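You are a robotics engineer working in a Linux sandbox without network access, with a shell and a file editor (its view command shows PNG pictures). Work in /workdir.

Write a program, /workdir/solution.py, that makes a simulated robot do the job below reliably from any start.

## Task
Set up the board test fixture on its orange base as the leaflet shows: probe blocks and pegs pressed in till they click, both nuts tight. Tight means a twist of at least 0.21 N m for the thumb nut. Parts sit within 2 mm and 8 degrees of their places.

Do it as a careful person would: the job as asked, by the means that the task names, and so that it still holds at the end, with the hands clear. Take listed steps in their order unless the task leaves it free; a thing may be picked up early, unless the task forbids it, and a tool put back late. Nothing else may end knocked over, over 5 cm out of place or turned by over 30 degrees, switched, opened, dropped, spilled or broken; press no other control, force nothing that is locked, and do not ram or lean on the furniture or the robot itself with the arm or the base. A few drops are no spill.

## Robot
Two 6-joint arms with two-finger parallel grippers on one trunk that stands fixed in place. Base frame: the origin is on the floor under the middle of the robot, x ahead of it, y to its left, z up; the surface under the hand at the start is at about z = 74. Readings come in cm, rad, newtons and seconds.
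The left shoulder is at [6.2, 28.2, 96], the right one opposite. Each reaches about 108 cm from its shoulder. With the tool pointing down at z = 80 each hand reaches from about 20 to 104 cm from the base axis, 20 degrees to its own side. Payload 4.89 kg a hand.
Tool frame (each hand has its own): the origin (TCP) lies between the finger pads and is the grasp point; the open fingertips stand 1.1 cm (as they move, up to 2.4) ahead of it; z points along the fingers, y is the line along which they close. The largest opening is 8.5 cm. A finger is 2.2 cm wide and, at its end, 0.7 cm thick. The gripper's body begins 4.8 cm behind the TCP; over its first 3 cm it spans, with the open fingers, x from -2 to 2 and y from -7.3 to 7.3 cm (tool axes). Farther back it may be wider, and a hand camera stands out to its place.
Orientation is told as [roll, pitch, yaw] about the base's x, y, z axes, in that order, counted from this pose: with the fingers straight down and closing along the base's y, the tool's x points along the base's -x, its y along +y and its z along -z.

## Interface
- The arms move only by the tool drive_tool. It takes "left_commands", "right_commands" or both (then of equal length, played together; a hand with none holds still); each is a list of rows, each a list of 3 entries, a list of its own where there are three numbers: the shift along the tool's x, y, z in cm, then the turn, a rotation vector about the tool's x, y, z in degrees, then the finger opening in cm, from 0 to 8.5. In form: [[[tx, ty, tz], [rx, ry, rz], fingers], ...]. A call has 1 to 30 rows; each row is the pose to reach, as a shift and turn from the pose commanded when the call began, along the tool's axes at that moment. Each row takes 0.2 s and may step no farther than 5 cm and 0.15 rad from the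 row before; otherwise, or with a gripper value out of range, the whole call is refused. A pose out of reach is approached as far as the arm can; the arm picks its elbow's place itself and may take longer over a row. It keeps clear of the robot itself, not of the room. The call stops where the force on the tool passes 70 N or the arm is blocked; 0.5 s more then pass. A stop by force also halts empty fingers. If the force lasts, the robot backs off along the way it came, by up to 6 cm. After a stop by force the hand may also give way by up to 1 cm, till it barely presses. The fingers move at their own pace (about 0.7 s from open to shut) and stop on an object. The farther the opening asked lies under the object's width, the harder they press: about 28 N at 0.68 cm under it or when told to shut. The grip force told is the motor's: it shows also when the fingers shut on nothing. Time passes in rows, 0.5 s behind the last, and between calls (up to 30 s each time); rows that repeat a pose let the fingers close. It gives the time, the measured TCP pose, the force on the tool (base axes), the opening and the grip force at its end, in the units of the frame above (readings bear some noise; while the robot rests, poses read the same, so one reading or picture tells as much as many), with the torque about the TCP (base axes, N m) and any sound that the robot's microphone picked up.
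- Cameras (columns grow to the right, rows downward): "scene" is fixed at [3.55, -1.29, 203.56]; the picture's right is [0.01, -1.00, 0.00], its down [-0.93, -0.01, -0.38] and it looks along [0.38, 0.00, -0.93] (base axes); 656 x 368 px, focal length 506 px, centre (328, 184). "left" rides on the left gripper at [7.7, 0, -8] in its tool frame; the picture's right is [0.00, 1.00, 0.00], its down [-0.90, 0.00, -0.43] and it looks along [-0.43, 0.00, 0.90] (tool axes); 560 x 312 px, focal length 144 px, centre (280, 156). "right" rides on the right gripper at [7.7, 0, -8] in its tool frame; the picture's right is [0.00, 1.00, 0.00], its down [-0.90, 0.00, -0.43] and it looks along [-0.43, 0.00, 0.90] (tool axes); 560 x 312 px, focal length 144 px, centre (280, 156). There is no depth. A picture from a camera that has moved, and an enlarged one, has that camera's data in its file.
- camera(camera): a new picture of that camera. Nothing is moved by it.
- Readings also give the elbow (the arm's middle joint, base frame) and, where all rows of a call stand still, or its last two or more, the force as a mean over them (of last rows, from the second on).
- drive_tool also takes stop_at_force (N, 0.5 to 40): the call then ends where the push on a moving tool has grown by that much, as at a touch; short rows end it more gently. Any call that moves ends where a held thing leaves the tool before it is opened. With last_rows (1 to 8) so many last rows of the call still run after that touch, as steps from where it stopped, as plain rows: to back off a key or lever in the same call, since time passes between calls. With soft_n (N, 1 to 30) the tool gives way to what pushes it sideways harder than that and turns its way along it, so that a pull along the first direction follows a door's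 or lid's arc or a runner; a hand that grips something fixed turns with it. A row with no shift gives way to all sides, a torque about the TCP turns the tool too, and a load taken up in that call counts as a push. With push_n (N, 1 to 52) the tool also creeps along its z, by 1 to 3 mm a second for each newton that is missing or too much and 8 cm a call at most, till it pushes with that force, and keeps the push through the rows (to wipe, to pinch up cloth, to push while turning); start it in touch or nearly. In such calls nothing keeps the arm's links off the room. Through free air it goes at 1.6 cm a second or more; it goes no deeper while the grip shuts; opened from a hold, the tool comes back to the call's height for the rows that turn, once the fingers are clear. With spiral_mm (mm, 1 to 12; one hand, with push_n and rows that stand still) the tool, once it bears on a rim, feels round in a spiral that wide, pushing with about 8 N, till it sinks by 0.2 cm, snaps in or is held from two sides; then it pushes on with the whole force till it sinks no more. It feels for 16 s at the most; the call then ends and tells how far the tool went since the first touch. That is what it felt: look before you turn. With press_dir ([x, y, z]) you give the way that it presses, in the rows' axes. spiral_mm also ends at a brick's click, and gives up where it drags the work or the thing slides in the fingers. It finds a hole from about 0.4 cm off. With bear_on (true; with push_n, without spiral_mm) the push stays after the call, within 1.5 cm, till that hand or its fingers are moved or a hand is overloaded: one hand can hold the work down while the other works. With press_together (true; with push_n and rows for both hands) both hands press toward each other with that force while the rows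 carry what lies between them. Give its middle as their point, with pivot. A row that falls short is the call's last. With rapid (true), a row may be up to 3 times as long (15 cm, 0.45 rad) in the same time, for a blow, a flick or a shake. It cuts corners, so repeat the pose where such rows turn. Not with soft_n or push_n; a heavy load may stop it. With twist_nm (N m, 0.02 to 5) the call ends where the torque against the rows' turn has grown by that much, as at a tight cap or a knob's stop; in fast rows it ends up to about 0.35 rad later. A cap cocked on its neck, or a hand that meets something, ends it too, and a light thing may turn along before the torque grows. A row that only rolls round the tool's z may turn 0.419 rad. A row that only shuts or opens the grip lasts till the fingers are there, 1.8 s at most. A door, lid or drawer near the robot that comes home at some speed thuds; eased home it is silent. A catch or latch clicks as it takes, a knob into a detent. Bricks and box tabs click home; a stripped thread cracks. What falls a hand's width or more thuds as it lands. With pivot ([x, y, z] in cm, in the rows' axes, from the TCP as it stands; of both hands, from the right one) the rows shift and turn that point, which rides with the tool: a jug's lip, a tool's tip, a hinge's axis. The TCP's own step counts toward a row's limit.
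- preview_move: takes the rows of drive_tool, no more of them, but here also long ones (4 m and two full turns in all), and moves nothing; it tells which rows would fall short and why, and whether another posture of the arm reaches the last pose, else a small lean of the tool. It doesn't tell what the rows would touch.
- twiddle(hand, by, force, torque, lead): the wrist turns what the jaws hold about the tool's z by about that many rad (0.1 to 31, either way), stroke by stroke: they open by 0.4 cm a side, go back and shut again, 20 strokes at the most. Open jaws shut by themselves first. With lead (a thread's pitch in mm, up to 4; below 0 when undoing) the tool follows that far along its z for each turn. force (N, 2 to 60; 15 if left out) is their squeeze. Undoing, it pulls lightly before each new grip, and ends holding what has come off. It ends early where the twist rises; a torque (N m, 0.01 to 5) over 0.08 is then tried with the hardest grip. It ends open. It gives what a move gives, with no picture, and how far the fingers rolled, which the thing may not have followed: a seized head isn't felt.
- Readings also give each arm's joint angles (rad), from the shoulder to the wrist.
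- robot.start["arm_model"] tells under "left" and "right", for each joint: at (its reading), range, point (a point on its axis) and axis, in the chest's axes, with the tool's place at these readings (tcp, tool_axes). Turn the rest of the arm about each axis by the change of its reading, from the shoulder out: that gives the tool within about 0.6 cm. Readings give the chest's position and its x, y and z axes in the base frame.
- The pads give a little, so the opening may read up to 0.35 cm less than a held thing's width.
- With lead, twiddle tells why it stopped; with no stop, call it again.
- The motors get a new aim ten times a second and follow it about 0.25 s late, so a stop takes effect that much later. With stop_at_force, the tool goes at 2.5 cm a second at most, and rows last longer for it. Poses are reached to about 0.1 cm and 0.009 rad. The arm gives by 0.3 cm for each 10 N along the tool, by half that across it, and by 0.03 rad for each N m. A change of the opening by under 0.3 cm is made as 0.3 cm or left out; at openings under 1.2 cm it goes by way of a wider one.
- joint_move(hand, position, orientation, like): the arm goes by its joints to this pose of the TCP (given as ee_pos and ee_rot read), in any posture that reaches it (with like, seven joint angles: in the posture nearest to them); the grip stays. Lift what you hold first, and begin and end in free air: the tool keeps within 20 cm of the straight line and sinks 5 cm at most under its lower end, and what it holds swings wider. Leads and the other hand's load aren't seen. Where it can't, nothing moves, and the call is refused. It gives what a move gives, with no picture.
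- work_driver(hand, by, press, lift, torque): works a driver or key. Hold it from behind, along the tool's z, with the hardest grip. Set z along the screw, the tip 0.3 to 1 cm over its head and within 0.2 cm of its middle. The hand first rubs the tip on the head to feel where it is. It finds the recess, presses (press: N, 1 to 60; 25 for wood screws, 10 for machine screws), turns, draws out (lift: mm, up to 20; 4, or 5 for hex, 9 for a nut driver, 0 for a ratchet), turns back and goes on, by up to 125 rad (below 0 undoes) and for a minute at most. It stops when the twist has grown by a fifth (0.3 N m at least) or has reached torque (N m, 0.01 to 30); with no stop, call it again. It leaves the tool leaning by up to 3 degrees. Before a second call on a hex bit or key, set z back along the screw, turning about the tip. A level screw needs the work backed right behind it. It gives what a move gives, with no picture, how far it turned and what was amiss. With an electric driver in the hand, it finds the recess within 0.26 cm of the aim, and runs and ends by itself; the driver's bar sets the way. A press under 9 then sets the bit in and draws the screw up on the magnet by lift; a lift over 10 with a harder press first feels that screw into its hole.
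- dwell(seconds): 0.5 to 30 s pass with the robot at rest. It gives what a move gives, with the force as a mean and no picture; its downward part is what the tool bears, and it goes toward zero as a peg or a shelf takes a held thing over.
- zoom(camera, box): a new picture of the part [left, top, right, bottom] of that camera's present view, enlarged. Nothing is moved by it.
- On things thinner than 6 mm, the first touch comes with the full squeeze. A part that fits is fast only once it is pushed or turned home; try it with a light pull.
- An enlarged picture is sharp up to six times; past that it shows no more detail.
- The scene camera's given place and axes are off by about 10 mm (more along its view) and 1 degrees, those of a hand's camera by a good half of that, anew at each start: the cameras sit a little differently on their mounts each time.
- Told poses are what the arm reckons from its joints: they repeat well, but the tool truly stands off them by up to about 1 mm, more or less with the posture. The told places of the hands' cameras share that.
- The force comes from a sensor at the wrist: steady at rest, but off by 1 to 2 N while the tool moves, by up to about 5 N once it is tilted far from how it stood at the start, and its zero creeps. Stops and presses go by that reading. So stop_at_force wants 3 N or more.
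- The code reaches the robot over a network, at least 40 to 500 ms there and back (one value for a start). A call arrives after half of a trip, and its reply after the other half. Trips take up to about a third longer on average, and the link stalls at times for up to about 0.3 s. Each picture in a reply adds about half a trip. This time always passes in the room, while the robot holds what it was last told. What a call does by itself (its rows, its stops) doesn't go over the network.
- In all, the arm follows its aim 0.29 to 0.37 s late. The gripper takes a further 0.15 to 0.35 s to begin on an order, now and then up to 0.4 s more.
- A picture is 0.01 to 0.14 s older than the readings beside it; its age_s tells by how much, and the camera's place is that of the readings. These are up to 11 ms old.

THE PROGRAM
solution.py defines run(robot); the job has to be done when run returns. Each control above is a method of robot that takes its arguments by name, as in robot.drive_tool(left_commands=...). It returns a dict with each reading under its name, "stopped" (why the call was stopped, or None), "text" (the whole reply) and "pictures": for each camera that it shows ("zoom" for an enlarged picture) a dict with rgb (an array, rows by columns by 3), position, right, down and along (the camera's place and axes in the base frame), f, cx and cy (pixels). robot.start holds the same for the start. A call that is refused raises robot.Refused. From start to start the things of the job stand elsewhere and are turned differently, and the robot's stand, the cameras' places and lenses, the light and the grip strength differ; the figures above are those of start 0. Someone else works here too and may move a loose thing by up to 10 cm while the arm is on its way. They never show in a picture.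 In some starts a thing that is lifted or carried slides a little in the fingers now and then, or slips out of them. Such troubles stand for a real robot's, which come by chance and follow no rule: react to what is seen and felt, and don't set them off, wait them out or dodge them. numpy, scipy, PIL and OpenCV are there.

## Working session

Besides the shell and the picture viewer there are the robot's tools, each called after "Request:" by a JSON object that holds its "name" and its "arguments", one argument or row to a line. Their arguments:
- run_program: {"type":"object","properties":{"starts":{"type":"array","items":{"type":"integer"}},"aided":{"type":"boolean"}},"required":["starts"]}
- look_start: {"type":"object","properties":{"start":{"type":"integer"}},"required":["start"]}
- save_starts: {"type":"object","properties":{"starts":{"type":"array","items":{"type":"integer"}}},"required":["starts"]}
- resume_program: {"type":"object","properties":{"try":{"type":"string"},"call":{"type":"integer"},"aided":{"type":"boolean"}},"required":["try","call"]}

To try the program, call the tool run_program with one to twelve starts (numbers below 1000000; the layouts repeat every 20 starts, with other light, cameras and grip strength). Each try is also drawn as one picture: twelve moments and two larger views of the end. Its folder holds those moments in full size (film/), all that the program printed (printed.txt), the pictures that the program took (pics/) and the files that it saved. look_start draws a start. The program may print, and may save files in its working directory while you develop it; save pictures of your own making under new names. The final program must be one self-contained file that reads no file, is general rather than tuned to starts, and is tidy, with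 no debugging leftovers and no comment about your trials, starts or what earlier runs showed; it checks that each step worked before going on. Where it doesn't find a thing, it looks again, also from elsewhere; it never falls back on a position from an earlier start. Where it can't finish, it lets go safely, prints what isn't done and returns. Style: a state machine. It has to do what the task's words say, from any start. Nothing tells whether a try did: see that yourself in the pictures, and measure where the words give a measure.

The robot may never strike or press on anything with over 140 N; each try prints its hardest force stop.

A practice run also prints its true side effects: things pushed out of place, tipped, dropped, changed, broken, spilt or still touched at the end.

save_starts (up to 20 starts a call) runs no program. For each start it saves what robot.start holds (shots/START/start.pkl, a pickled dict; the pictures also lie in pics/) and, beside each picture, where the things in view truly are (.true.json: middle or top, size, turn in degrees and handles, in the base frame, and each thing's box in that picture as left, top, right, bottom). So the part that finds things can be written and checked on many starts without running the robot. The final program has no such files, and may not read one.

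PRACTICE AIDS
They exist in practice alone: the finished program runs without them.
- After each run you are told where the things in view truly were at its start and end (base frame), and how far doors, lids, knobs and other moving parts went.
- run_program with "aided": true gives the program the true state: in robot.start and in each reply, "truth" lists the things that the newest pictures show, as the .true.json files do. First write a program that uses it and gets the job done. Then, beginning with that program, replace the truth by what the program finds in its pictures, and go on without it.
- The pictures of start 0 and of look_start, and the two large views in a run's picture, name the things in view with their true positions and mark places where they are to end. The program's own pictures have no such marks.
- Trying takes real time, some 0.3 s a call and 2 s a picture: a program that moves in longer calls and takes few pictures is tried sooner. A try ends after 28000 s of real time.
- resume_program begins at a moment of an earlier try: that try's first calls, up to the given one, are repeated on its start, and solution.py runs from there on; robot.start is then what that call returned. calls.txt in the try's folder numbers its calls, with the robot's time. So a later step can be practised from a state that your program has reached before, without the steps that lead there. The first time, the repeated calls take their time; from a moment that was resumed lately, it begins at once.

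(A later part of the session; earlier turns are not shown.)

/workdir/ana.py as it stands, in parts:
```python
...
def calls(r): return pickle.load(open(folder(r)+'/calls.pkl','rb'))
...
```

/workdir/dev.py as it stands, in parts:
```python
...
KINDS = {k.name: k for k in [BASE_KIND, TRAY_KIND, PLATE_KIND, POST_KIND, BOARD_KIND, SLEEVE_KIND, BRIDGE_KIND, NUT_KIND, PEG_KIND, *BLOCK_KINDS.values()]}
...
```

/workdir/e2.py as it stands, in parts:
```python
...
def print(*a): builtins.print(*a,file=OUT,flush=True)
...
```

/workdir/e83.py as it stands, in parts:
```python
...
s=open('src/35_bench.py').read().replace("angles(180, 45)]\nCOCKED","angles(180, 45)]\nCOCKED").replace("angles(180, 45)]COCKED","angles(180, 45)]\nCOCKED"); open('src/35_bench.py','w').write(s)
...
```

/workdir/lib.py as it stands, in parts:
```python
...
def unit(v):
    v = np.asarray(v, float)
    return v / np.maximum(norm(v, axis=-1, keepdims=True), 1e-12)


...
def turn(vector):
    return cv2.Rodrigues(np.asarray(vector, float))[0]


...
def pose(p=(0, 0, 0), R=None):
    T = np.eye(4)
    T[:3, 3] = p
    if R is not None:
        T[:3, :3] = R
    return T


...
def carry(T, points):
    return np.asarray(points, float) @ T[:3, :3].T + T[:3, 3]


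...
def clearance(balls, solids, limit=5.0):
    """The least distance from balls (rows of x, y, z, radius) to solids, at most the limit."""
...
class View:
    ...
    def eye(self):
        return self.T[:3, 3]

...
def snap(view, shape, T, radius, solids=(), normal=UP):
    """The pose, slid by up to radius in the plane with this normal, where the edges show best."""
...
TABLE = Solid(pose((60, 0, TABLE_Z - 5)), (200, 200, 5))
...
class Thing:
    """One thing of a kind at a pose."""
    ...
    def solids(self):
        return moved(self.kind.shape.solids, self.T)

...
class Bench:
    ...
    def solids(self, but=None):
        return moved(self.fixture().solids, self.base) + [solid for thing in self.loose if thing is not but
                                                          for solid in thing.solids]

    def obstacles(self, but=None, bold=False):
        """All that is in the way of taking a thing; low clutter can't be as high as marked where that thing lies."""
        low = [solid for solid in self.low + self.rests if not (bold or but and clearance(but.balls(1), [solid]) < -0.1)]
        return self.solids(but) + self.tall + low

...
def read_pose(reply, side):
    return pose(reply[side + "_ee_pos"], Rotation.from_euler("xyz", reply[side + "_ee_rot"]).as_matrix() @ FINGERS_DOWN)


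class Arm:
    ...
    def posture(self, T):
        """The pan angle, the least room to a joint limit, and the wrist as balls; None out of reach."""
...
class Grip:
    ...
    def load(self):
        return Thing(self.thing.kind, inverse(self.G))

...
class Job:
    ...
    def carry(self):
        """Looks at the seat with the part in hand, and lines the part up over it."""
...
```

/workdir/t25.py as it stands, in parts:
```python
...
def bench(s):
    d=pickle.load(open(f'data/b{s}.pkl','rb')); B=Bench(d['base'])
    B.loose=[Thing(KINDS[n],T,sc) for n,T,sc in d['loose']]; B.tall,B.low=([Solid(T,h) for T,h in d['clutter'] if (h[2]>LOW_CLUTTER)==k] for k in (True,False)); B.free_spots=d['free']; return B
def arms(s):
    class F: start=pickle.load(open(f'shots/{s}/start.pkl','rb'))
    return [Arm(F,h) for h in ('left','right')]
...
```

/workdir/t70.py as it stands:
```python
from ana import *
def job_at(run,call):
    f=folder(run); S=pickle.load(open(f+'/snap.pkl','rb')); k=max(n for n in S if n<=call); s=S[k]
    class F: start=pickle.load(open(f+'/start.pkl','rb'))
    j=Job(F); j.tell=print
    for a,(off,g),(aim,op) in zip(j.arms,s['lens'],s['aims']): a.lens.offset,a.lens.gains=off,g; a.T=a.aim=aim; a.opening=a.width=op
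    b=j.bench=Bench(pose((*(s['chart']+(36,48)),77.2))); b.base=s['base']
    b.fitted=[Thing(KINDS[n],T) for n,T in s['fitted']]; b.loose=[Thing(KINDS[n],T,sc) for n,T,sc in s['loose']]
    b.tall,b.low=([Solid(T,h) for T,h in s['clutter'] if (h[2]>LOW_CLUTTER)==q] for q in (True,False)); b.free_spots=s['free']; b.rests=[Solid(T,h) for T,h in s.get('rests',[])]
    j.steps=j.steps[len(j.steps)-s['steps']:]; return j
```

View /workdir/v/a.png

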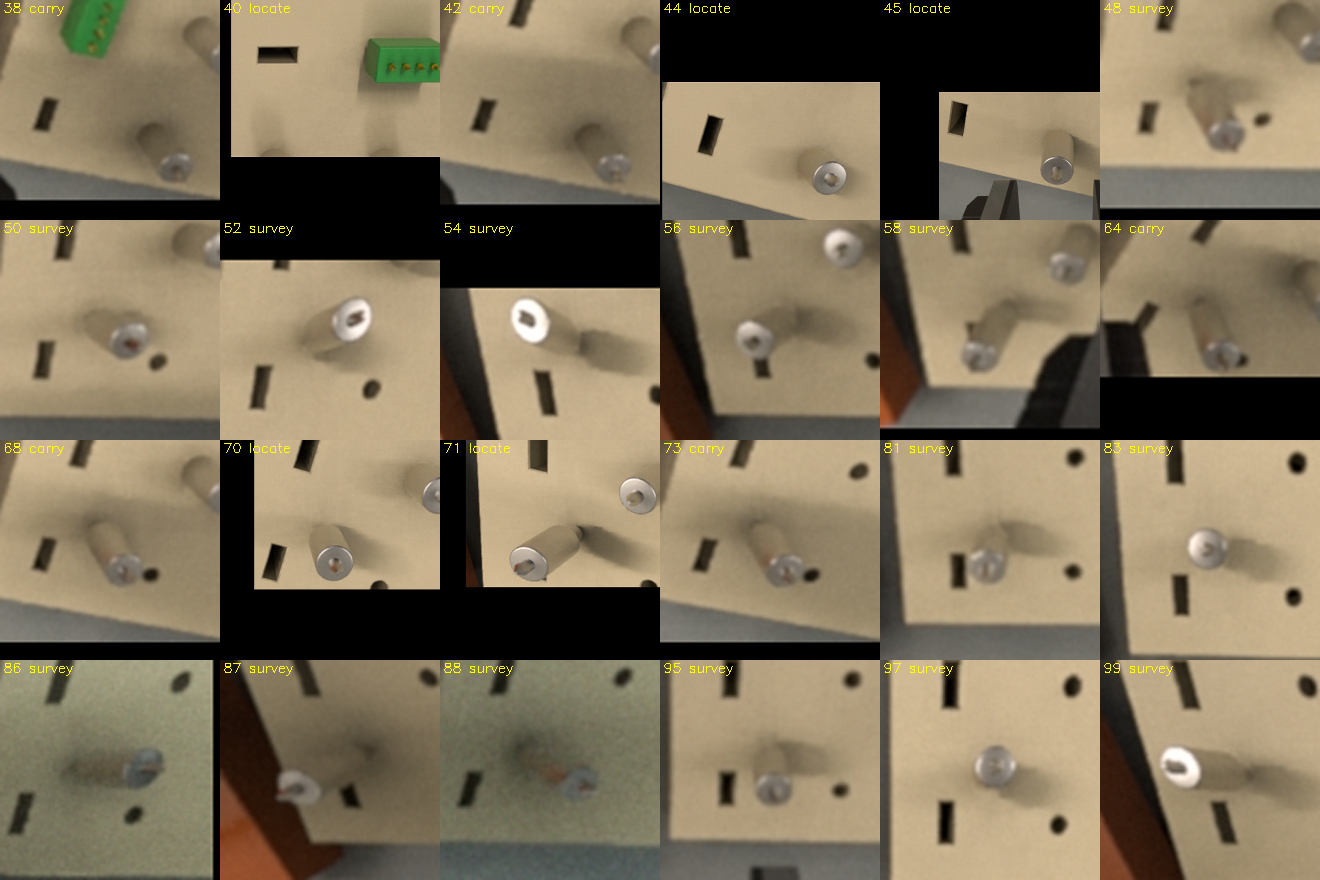

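```bash
cd /workdir && grep -n -B16 -A1 "met something" runs/028_start99/log.txt | cut -c1-210; grep -A8 "take_stock" runs/028_start99/log.txt | tail -22 | cut -c1-150; grep -n "plan: True" runs/028_start99/log.txt | tail -3
```

```text
797-      #507 drive_tool 1  t=1248 r p=[71.87  7.23 76.2 ] F=[-0.3  0.3  2.6] Mz=0.03 w=4.99 g=37 
798-      #508 drive_tool 1  t=1250 r p=[71.87  7.23 76.2 ] F=[-0.5  0.1  0.6] Mz=0.01 w=5.96 g=0 
799-      #509 drive_tool 3  t=1251 r p=[71.86  7.23 79.81] F=[-0.8  0.1 -0.4] Mz=-0.02 w=5.96 g=0 
800-== choose [peg 17] t=1251 cpu=102 call=509
801-    plan: True right peg at [71.88  7.19 74.56] tilt 45 w 1.4 open 2.6 cost 0.48 final True [69.89 -4.11 84.8 ]
802-== locate [peg 17] t=1251 cpu=102 call=509
803-      #510 drive_tool 15  t=1255 r p=[73.91 14.16 86.78] F=[-0.3 -0.1 -0.2] Mz=-0.01 w=5.96 g=0 
804-      #511 pic 139 right
805-    refit: True peg [69.35  7.   74.87] yaw 0.0 tilt 83.0 score 0.71
806-    plan: True right peg at [71.83  7.05 74.56] tilt 45 w 1.4 open 2.6 cost 0.37 final True [69.89 -4.11 84.8 ]
807-      #512 drive_tool 8  t=1258 r p=[67.1   6.91 79.62] F=[-3.8 -1.2 -1.8] Mz=0.12 w=2.55 g=0 
808-      #513 pic 140 right
809-    refit: True peg [69.33  7.04 74.96] yaw -0.0 tilt 83.1 score 0.73
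810-== pick [peg 17] t=1258 cpu=103 call=513
811-      #514 drive_tool 1  t=1260 r p=[67.45  6.95 79.28] F=[-5.3 -0.8 -2. ] Mz=0.09 w=2.55 g=0 
812-      #515 drive_tool 7 {'stop_at_force': 8} t=1262 r p=[69.    7.21 77.81] F=[-6.8 -3.  -1.4] Mz=0.22 w=2.55 g=0 the right forearm leant on something, up to 85 N|hardest press of base, trunk or arm so far:
813:!! pick: the fingers met something on their way to the peg
814-== recover [peg 17] t=1262 cpu=103 call=515
--
842-        peg [69.4   7.01 74.87] yaw 1.3 tilt 83.0 0.74
843-== choose [peg 17] t=1286 cpu=112 call=537
844-    plan: True right peg at [71.88  7.06 74.56] tilt 45 w 1.4 open 2.6 cost 0.55 final True [69.96 -4.14 84.8 ]
845-== locate [peg 17] t=1286 cpu=112 call=537
846-      #538 drive_tool 10  t=1298 l p=[ 38.02  50.   104.05] F=[ 0.8 -1.   0.9] Mz=0.03 w=2.99 g=0 hardest press of base, trunk or arm so far: 72 N|stops so far: 1
847-      #539 drive_tool 19  t=1303 r p=[65.76 -2.94 98.94] F=[-0.9  0.3  0.4] Mz=0.00 w=2.55 g=0 hardest press of base, trunk or arm so far: 72 N|stops so far: 1
848-      #540 drive_tool 8  t=1305 r p=[68.94 -0.03 86.87] F=[-0.6 -0.1  1.2] Mz=0.01 w=2.55 g=0 hardest press of base, trunk or arm so far: 72 N|stops so far: 1
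849-      #541 pic 153 right
850-    refit: True peg [69.41  7.04 74.87] yaw 1.3 tilt 83.0 score 0.62
851-    plan: True right peg at [71.89  7.11 74.56] tilt 45 w 1.4 open 2.6 cost 0.13 final True [69.96 -4.14 84.8 ]
852-      #542 drive_tool 8  t=1308 r p=[67.24  6.95 79.64] F=[-5.5 -0.6 -1.5] Mz=0.08 w=2.55 g=0 hardest press of base, trunk or arm so far: 72 N|stops so far: 1
853-      #543 pic 154 right
854-    refit: True peg [69.46  7.05 74.87] yaw 1.3 tilt 83.0 score 0.66
855-== pick [peg 17] t=1308 cpu=113 call=543
856-      #544 drive_tool 1  t=1310 r p=[67.56  6.99 79.18] F=[-5.2 -0.6 -2.3] Mz=0.08 w=2.55 g=0 hardest press of base, trunk or arm so far: 72 N|stops so far: 1
857-      #545 drive_tool 7 {'stop_at_force': 8} t=1312 r p=[69.1   7.15 77.78] F=[-4.5 -0.9 -2.2] Mz=0.10 w=2.55 g=0 the right forearm leant on something, up to 78 N|hardest press of base, trunk or arm so far:
858:!! pick: the fingers met something on their way to the peg
859-== recover [peg 17] t=1312 cpu=113 call=545
        peg [72.2  12.85 74.87] yaw 75.9 tilt 83.0 0.70
        peg [49.73 34.61 74.87] yaw 6.0 tilt 83.0 0.68
--
    take_stock: 
        tray [60.73 20.62 77.9 ] yaw -0.1 tilt 0.0 0.88
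        plate [ 53.97 -27.2   74.8 ] yaw -7.3 tilt 0.0 0.65
        peg [69.4   7.01 74.87] yaw 1.3 tilt 83.0 0.74
== choose [peg 17] t=1286 cpu=112 call=537
    plan: True right peg at [71.88  7.06 74.56] tilt 45 w 1.4 open 2.6 cost 0.55 final True [69.96 -4.14 84.8 ]
== locate [peg 17] t=1286 cpu=112 call=537
      #538 drive_tool 10  t=1298 l p=[ 38.02  50.   104.05] F=[ 0.8 -1.   0.9] Mz=0.03 w=2.99 g=0 hardest press of base, trunk or arm so far: 72 N|sto
      #539 drive_tool 19  t=1303 r p=[65.76 -2.94 98.94] F=[-0.9  0.3  0.4] Mz=0.00 w=2.55 g=0 hardest press of base, trunk or arm so far: 72 N|stops 
--
    take_stock: 
        tray [60.73 20.62 77.9 ] yaw 0.2 tilt 0.0 0.87
        plate [ 53.98 -27.13  74.8 ] yaw -7.3 tilt 0.0 0.64
        peg [69.42  7.04 74.87] yaw 1.1 tilt 83.0 0.73
== choose [peg 17] t=1348 cpu=124 call=574
    plan: True left peg at [71.91  7.08 74.56] tilt 45 w 1.4 open 2.6 cost 2.46 final True [69.99 -4.14 84.8 ]
== locate [peg 17] t=1348 cpu=125 call=574
      #575 drive_tool 10  t=1362 r p=[ 37.92 -49.95 103.99] F=[0.  0.2 0.5] Mz=0.00 w=2.55 g=0 hardest press of base, trunk or arm so far: 72 N|stops 
      #576 drive_tool 10  t=1365 l p=[73.78 14.06 86.9 ] F=[-0.3 -0.6  0.5] Mz=0.02 w=2.99 g=0 hardest press of base, trunk or arm so far: 72 N|stops 
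851:    plan: True right peg at [71.89  7.11 74.56] tilt 45 w 1.4 open 2.6 cost 0.13 final True [69.96 -4.14 84.8 ]
896:    plan: True left peg at [71.91  7.08 74.56] tilt 45 w 1.4 open 2.6 cost 2.46 final True [69.99 -4.14 84.8 ]
902:    plan: True left peg at [71.89  7.05 74.56] tilt 45 w 1.4 open 2.6 cost 2.37 final True [69.99 -4.14 84.8 ]
```

```bash
cd /workdir && grep -l "leant on\|hardest press of base" runs/0[12]*/log.txt; cat > t89.py <<'E'
from t70 import *
C={c['n']:c for c in calls('28_99')}
print(C[515]['text'][:1800])
j=job_at('28_99',509); a=j.arms[1]
for n in (511,512,514,515,542,545):
    c=C[n] if 'right_ee_pos' in C[n] else None
    if not c: continue
    T=read_pose(c,'right'); p=a.posture(T)
    print(n,T[:3,3],T[:3,2],np.array(c['right_joint angles']),c['right_elbow'])
    print(p[2], 'clear',[round(clearance(b[None],j.bench.obstacles()+[TABLE]),1) for b in p[2]])
print(j.bench.base)
E
python t89.py
```

```text
runs/028_start99/log.txt
clock: 1262.1
left_ee_pos: [38.13, 50.07, 104.21]
left_ee_rot: [0.002, -0.002, -0.005]
left_wrist_force: [0.7, -0.5, 0.1]
left_ft_torque: [0.07, 0.09, 0.03]
left_width: 2.99
left_grasp_force: 0.0
left_joint angles: [-0.661, -0.445, 0.0, 2.171, 1.726, 1.571, -0.667]
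left_elbow: [-8.01, 30.2, 134.29]
right_ee_pos: [69.0, 7.21, 77.81]
right_ee_rot: [0.005, -0.669, 0.019]
right_wrist_force: [-6.8, -3.0, -1.4]
right_ft_torque: [0.21, -0.76, 0.22]
right_width: 2.55
right_grasp_force: 0.0
right_joint angles: [0.597, 0.927, 0.0, 1.527, 3.04, 1.911, 0.473]
right_elbow: [33.7, -22.3, 121.49]
right joints allow a turn about the tool's z of: [2.443, -3.491]
the right forearm leant on something, up to 85 N
chest position: [-0.07, -0.06, 96.0]
chest axes: [[1.0, 0.0, 0.0011], [0.0, 1.0, 0.0005], [-0.0011, -0.0005, 1.0]]
hardest press of base, trunk or arm so far: 72 N
stops so far: 1
stopped in row 7 (right hand): the arm was blocked (forearm on something outside); the commanded pose is now the measured one
512 [67.1   6.91 79.62] [ 0.62  0.01 -0.79] [0.61 0.87 0.   1.59 3.03 1.92 0.48] [32.21, -22.91, 123.5]
[[ 52.17   6.58  98.67   5.2 ]
 [ 50.93   6.55 100.24   5.2 ]
 [ 48.74   4.18  95.94   5.2 ]
 [ 45.3    1.78  93.2    5.2 ]
 [ 43.93   0.82  92.11   5.2 ]
 [ 49.14  -3.71  93.2    5.2 ]
 [ 52.98  -9.2   93.2    5.2 ]
 [ 54.12 -10.84  93.2    5.2 ]
 [ 48.9  -12.05  99.26   4.5 ]
 [ 44.82 -14.9  105.32   4.5 ]
 [ 40.74 -17.75 111.38   4.5 ]] clear [5.0, 5.0, 5.0, 5.0, 5.0, 5.0, 4.0, 4.2, 5.0, 5.0, 5.0]
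514 [67.45  6.95 79.28] [ 0.62  0.01 -0.79] [0.61 0.88 0.   1.58 3.03 1.92 0.48] [32.5, -22.8, 123.21]
[[ 52.52   6.62  98.33   5.2 ]
 [ 51.28   6.59  99.9    5.2 ]
 [ 49.08   4.23  95.59   5.2 ]
 [ 45.65   1.84  92.86   5.2 ]
 [ 44.27   0.89  91.76   5.2 ]
 [ 49.47  -3.66  92.86   5.2 ]
 [ 53.29  -9.16  92.86   5.2 ]
 [ 54.43 -10.8   92.86   5.2 ]
 [ 49.21 -12.    98.92   4.5 ]
 [ 45.12 -14.84 104.97   4.5 ]
 [ 41.03 -17.68 111.03   4.5 ]] clear [5.0, 5.0, 5.0, 5.0, 5.0, 4.9, 3.5, 3.8, 5.0, 5.0, 5.0]
515 [69.    7.21 77.81] [ 0.62  0.02 -0.78] [0.6  0.93 0.   1.53 3.04 1.91 0.47] [33.7, -22.3, 121.49]
[[ 53.99   6.8   96.8    5.2 ]
 [ 52.75   6.77  98.37   5.2 ]
 [ 50.55   4.46  94.03   5.2 ]
 [ 47.11   2.13  91.26   5.2 ]
 [ 45.73   1.19  90.15   5.2 ]
 [ 50.88  -3.41  91.26   5.2 ]
 [ 54.64  -8.95  91.26   5.2 ]
 [ 55.77 -10.61  91.26   5.2 ]
 [ 50.53 -11.75  97.32   4.5 ]
 [ 46.42 -14.54 103.38   4.5 ]
 [ 42.31 -17.34 109.44   4.5 ]] clear [5.0, 5.0, 5.0, 5.0, 5.0, 2.9, 1.7, 2.2, 5.0, 5.0, 5.0]
542 [67.24  6.95 79.64] [ 0.62  0.02 -0.79] [ 0.61  0.87  0.    1.58  3.03  1.92 -2.67] [32.22, -22.9, 123.5]
[[ 52.35   6.56  98.72   5.2 ]
 [ 51.12   6.53 100.29   5.2 ]
 [ 48.91   4.17  95.99   5.2 ]
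 [ 45.48   1.78  93.25   5.2 ]
 [ 44.1    0.82  92.16   5.2 ]
 [ 49.3   -3.72  93.25   5.2 ]
 [ 53.13  -9.22  93.25   5.2 ]
 [ 54.27 -10.86  93.25   5.2 ]
 [ 49.03 -12.07  99.3    4.5 ]
 [ 44.93 -14.93 105.34   4.5 ]
 [ 40.83 -17.78 111.38   4.5 ]] clear [5.0, 5.0, 5.0, 5.0, 5.0, 5.0, 4.0, 4.3, 5.0, 5.0, 5.0]
545 [69.1   7.15 77.78] [ 0.62  0.01 -0.79] [ 0.59  0.93  0.    1.52  3.04  1.91 -2.67] [33.81, -22.31, 121.41]
[[ 54.13   6.81  96.8    5.2 ]
 [ 52.89   6.78  98.37   5.2 ]
 [ 50.68   4.47  94.04   5.2 ]
 [ 47.23   2.13  91.28   5.2 ]
 [ 45.85   1.19  90.18   5.2 ]
 [ 50.99  -3.42  91.28   5.2 ]
 [ 54.75  -8.96  91.28   5.2 ]
 [ 55.87 -10.61  91.28   5.2 ]
 [ 50.62 -11.76  97.33   4.5 ]
 [ 46.5  -14.55 103.38   4.5 ]
 [ 42.37 -17.35 109.44   4.5 ]] clear [5.0, 5.0, 5.0, 5.0, 5.0, 2.8, 1.7, 2.2, 5.0, 5.0, 5.0]
[[ 1.   -0.    0.   65.85]
 [ 0.    1.    0.   -5.73]
 [ 0.    0.    1.   77.2 ]
 [ 0.    0.    0.    1.  ]]
```

```bash
cd /workdir && cat > t90.py <<'E'
from t70 import *
C={c['n']:c for c in calls('28_99')}
st=pickle.load(open('runs/028_start99/start.pkl','rb')); m=st['arm_model']['right']
print({k:np.array(v) for k,v in m.items()})
def fk(q):
    T=np.eye(4); out=[]
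    for at,p,ax,qq in zip(m['at'],m['point'],m['axis'],q):
        out.append((carry(T,p)+(0,0,96),T[:3,:3]@np.array(ax)))
        R=turn(unit(ax)*(qq-at)); T=T@pose(np.array(p)-R@np.array(p),R)
    return out,carry(T,m['tcp'])+(0,0,96)
o,t=fk(C[515]['right_joint angles'])
for p,a in o: print(p,a)
print(t)
for n in range(510,518): print(n,C[n]['name'],C[n].get('right_wrist_force'),C[n].get('right_ft_torque'),C[n].get('right_ee_pos'),[l for l in C[n]['text'].split('\n') if 'leant' in l or 'press' in l and 'truth' not in l])
print([ (t['name'],t['centre'],t['size']) for t in C[515]['truth']])
E
python t90.py; ls runs/028_start99/film
```

```text
{'at': array([0.3 , 0.14, 0.  , 1.56, 1.71, 1.57, 0.3 ]), 'range': array([[-2.97,  2.97],
       [-1.66,  1.95],
       [ 0.  ,  0.  ],
       [ 0.03,  2.86],
       [-1.15,  4.76],
       [-2.97,  2.97],
       [-3.05,  3.05]]), 'point': array([[  6.  , -42.  ,   0.  ],
       [  1.95, -28.81,   0.  ],
       [  1.95, -28.81,   0.  ],
       [ 11.49, -39.58,  42.08],
       [ 48.63, -28.18,  36.87],
       [ 44.91, -16.04,  36.87],
       [ 54.48, -13.1 ,  26.89]]), 'axis': array([[ 0.  ,  0.  ,  1.  ],
       [-0.29,  0.96,  0.  ],
       [ 0.  ,  0.  ,  0.  ],
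       [-0.29,  0.96,  0.  ],
       [ 0.29, -0.96,  0.  ],
       [-0.96, -0.29, -0.  ],
       [ 0.  ,  0.  , -1.  ]]), 'slides': array([False, False, False, False, False, False, False]), 'tcp': array([ 54.5 , -13.08,  12.68]), 'tool_axes': array([[-1., -0., -0.],
       [-0.,  1.,  0.],
       [ 0.,  0., -1.]])}
[  6. -42.  96.] [0. 0. 1.]
[ -1.76 -30.59  96.  ] [-0.56  0.83  0.  ]
[ -1.76 -30.59  96.  ] [0. 0. 0.]
[ 33.72 -22.31 121.51] [-0.56  0.83 -0.  ]
[54.29 -8.33 91.21] [ 0.56 -0.83  0.  ]
[47.16  2.17 91.22] [-0.69 -0.47 -0.55]
[60.23  7.02 88.9 ] [ 0.62  0.02 -0.79]
[69.02  7.27 77.74]
510 drive_tool [-0.3, -0.1, -0.2] [0.01, -0.04, -0.01] [73.91, 14.16, 86.78] []
511 zoom None None None []
512 drive_tool [-3.8, -1.2, -1.8] [0.1, -0.52, 0.12] [67.1, 6.91, 79.62] []
513 zoom None None None []
514 drive_tool [-5.3, -0.8, -2.0] [0.05, -0.72, 0.09] [67.45, 6.95, 79.28] []
515 drive_tool [-6.8, -3.0, -1.4] [0.21, -0.76, 0.22] [69.0, 7.21, 77.81] ['the right forearm leant on something, up to 85 N', 'hardest press of base, trunk or arm so far: 72 N']
516 dwell [-5.5, -0.9, -2.2] [0.06, -0.74, 0.08] [69.08, 7.25, 77.86] ['the right forearm leant on something, up to 45 N', 'hardest press of base, trunk or arm so far: 72 N']
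517 drive_tool [-5.4, -1.0, -2.3] [0.06, -0.76, 0.09] [69.08, 7.25, 77.86] ['the right forearm leant on something, up to 7 N', 'hardest press of base, trunk or arm so far: 72 N']
[('fixture base', [65.9, -5.8, 79.6], [22.0, 12.0, 11.2]), ('support post', [71.9, -3.7, 78.2], [1.3, 1.3, 4.4]), ('support post', [59.9, -3.7, 78.2], [1.3, 1.3, 4.4]), ('support post', [71.9, -7.9, 78.2], [1.3, 1.3, 4.4]), ('support post', [59.9, -7.9, 78.2], [1.3, 1.3, 4.4]), ('main board', [65.9, -5.8, 80.4], [13.6, 5.6, 1.5]), ('pressure bridge', [65.9, -5.8, 82.9], [21.2, 5.2, 1.0]), ('spacer sleeve', [75.1, -5.8, 79.8], [1.8, 1.8, 5.2]), ('spacer sleeve', [56.7, -5.8, 79.8], [1.8, 1.8, 5.2]), ('blue probe block', [67.0, -5.0, 78.0], [1.3, 2.4, 3.3]), ('red probe block', [62.6, -5.0, 77.9], [1.3, 2.4, 3.3]), ('green probe block', [69.2, -6.6, 77.9], [1.3, 2.4, 3.3]), ('yellow probe block', [64.8, -6.6, 77.9], [1.3, 2.4, 3.3]), ('pressure peg', [61.9, -7.4, 82.3], [1.4, 1.4, 5.0]), ('pressure peg', [71.9, 7.0, 74.6], [1.4, 1.4, 5.0]), ('pressure peg', [69.9, -7.4, 82.3], [1.4, 1.4, 5.0])]
00_0s.png
01_38s.png
02_90s.png
03_134s.png
04_193s.png
05_267s.png
06_414s.png
07_588s.png
08_839s.png
09_1039s.png
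10_1220s.png
11_1411s.png
```

View /workdir/runs/028_start99/film.png

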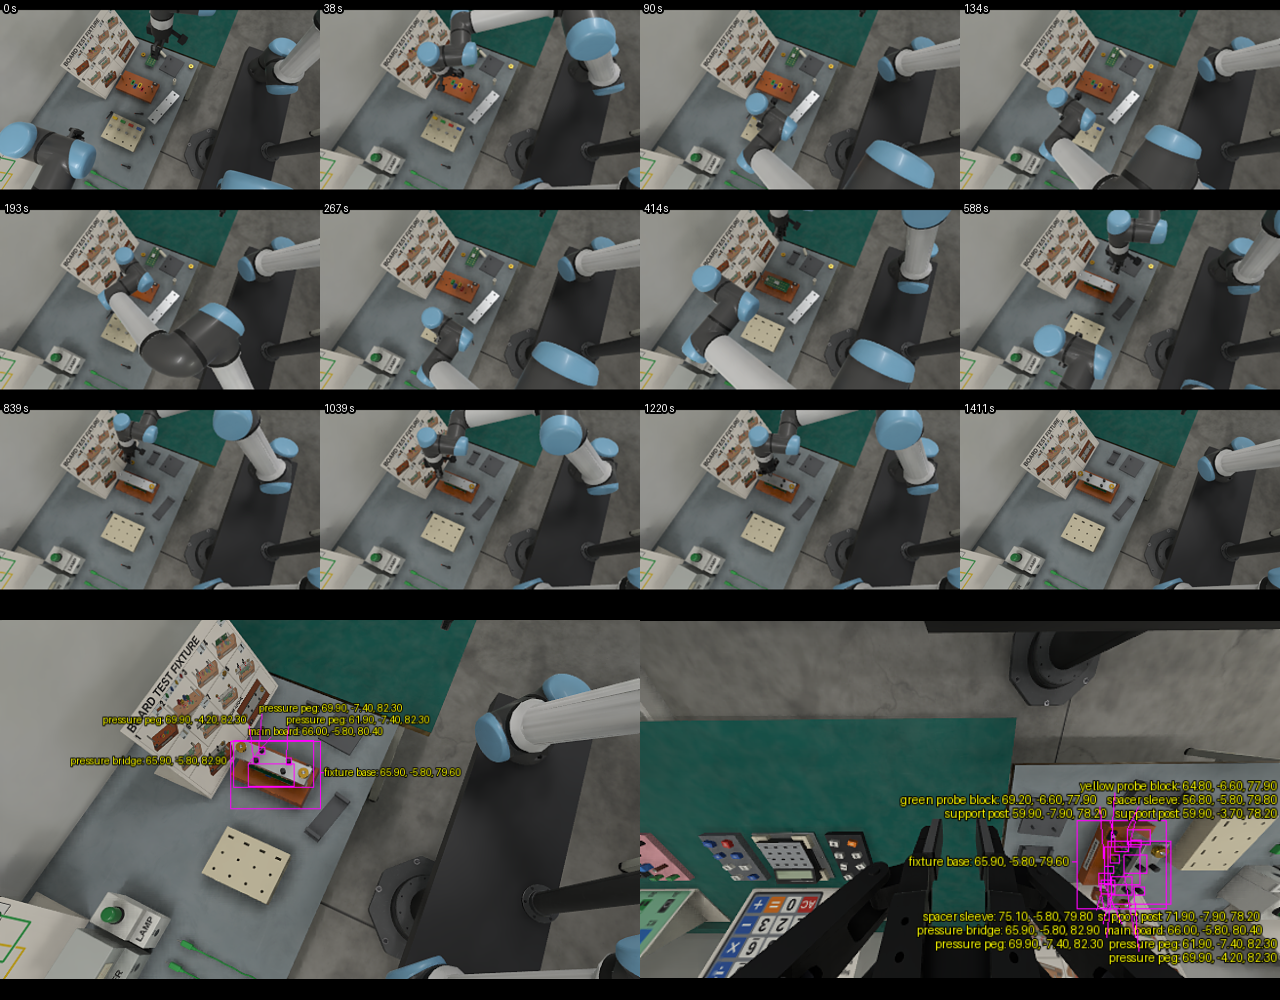

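```bash
cd /workdir && cat > t91.py <<'E'
from t70 import *
best=collections.defaultdict(list)
for d in sorted(glob.glob('runs/02[2348]_*')):
    r=d.split('/')[1].lstrip('0').replace('start','')
    try: C=calls(r); S=pickle.load(open(d+'/snap.pkl','rb')); j=job_at(r,min(S))
    except Exception as e: continue
    key=None
    for c in C:
        if 'left_ee_pos' not in c or c['n']<min(S): continue
        k=max(n for n in S if n<=c['n'])
        if k!=key:
            key=k; s=S[k]; b=j.bench; b.base=s['base']; b.fitted=[Thing(KINDS[n],T) for n,T in s['fitted']]; b.loose=[Thing(KINDS[n],T,sc) for n,T,sc in s['loose']]
            sol=b.solids()+[TABLE]
        a=j.arms[c['side']=='right']; T=read_pose(c,c['side'])
        if T[2,2]<-0.95: continue
        p=a.posture(T)
        if p is None: continue
        for i,bl in enumerate(p[2]):
            best[i].append((round(clearance(np.r_[bl[:3],0][None],sol,20),1),r,c['n']))
for i,v in best.items():
    v.sort(); seen=[]; 
    for x in v:
        if x[1] not in [y[1] for y in seen]: seen.append(x)
        if len(seen)==5: break
    print(i,seen)
E
python t91.py; cat p41.sh; sed -n 1,40p t41.py
```

```text
0 [(6.5, '23_55', 795), (10.4, '23_59', 94), (10.8, '22_30', 460), (10.9, '28_95', 378), (11.1, '23_43', 932)]
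1 [(7.0, '23_55', 795), (11.2, '23_59', 94), (12.2, '23_43', 932), (12.3, '22_30', 460), (12.4, '28_95', 378)]
2 [(9.0, '23_55', 795), (10.5, '24_64', 447), (10.6, '22_30', 460), (10.9, '23_43', 932), (11.6, '24_71', 437)]
3 [(7.2, '23_55', 595), (9.2, '28_88', 425), (9.6, '24_64', 447), (10.2, '22_28', 434), (10.3, '28_99', 299)]
4 [(5.8, '23_55', 595), (7.6, '28_88', 425), (8.9, '22_28', 431), (9.5, '24_64', 447), (10.4, '28_99', 299)]
5 [(7.2, '23_55', 595), (7.3, '24_71', 437), (8.0, '28_99', 516), (8.4, '28_88', 425), (8.9, '24_64', 447)]
6 [(6.9, '28_99', 515), (7.2, '23_55', 595), (7.4, '24_71', 438), (7.8, '28_88', 426), (9.3, '24_64', 447)]
7 [(7.2, '23_55', 595), (7.4, '24_71', 438), (7.4, '28_88', 425), (7.4, '28_99', 515), (9.8, '24_60', 374)]
8 [(12.8, '24_71', 439), (13.4, '24_60', 374), (14.4, '28_99', 515), (14.7, '28_82', 390), (14.8, '23_55', 595)]
9 [(17.4, '23_43', 756), (17.8, '28_89', 342), (17.9, '22_29', 350), (18.3, '23_59', 215), (18.6, '28_82', 392)]
10 [(18.4, '23_43', 752), (19.8, '28_89', 342), (19.9, '22_29', 350), (20, '22_21', 380), (20, '22_22', 351)]
(OMP_NUM_THREADS=1 python t41.py 0 1 2 3 4 5 6 7 8 9 > /tmp/a.txt 2>&1 & OMP_NUM_THREADS=1 python t41.py 10 11 12 13 14 15 16 17 18 19 > /tmp/b.txt 2>&1; wait); cat /tmp/a.txt /tmp/b.txt
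from t25 import *
def job_for(s):
    class F: start=pickle.load(open(f'shots/{s}/start.pkl','rb'))
    j=Job(F); j.bench=bench(s); j.tell=lambda t:None; return j
def simulate(j,out,upto=0):
    B=j.bench
    while len(j.steps)>upto:
        st=j.step; k=st.kind
        r=j.choose()
        if r is not State.LOCATE:
            if st.failures==1: out.append('(bold)'); continue
            out.append(k.name+':FAIL'); B.loose.remove(B.all_of(k)[0])
        else:
            g=j.grip; kk=g.thing.kind
            if g.tilt or not j.seat_aim.final or g.room<.25: out.append(f"{kk.name[:3]}{g.arm.side[0].upper()}{np.degrees(g.tilt):.0f}{'' if g.tilt<3 else '/%.1f'%g.width}:{g.room:.2f}{'' if j.seat_aim.final else '>relay' if kk is k else '>EARLY'}")
            B.lift(g.thing); g.arm.T=j.seat_aim.T@g.G
            if not j.seat_aim.final:
                B.loose.append(Thing(kk,j.seat_aim.T)); st.relays+=1
                if st.relays<5: continue
        B.fitted.append(Thing(k,shifted(st.place,-THREAD*UP*(k is NUT_KIND)))); j.steps.pop(0)
if __name__=='__main__':
  for s in map(int,sys.argv[1:]):
    j=job_for(s); out=[]; t0=time.time(); simulate(j,out)
    print(s,'%.0fs'%(time.time()-t0),' '.join(out).replace(':0.60',''),flush=True)
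```

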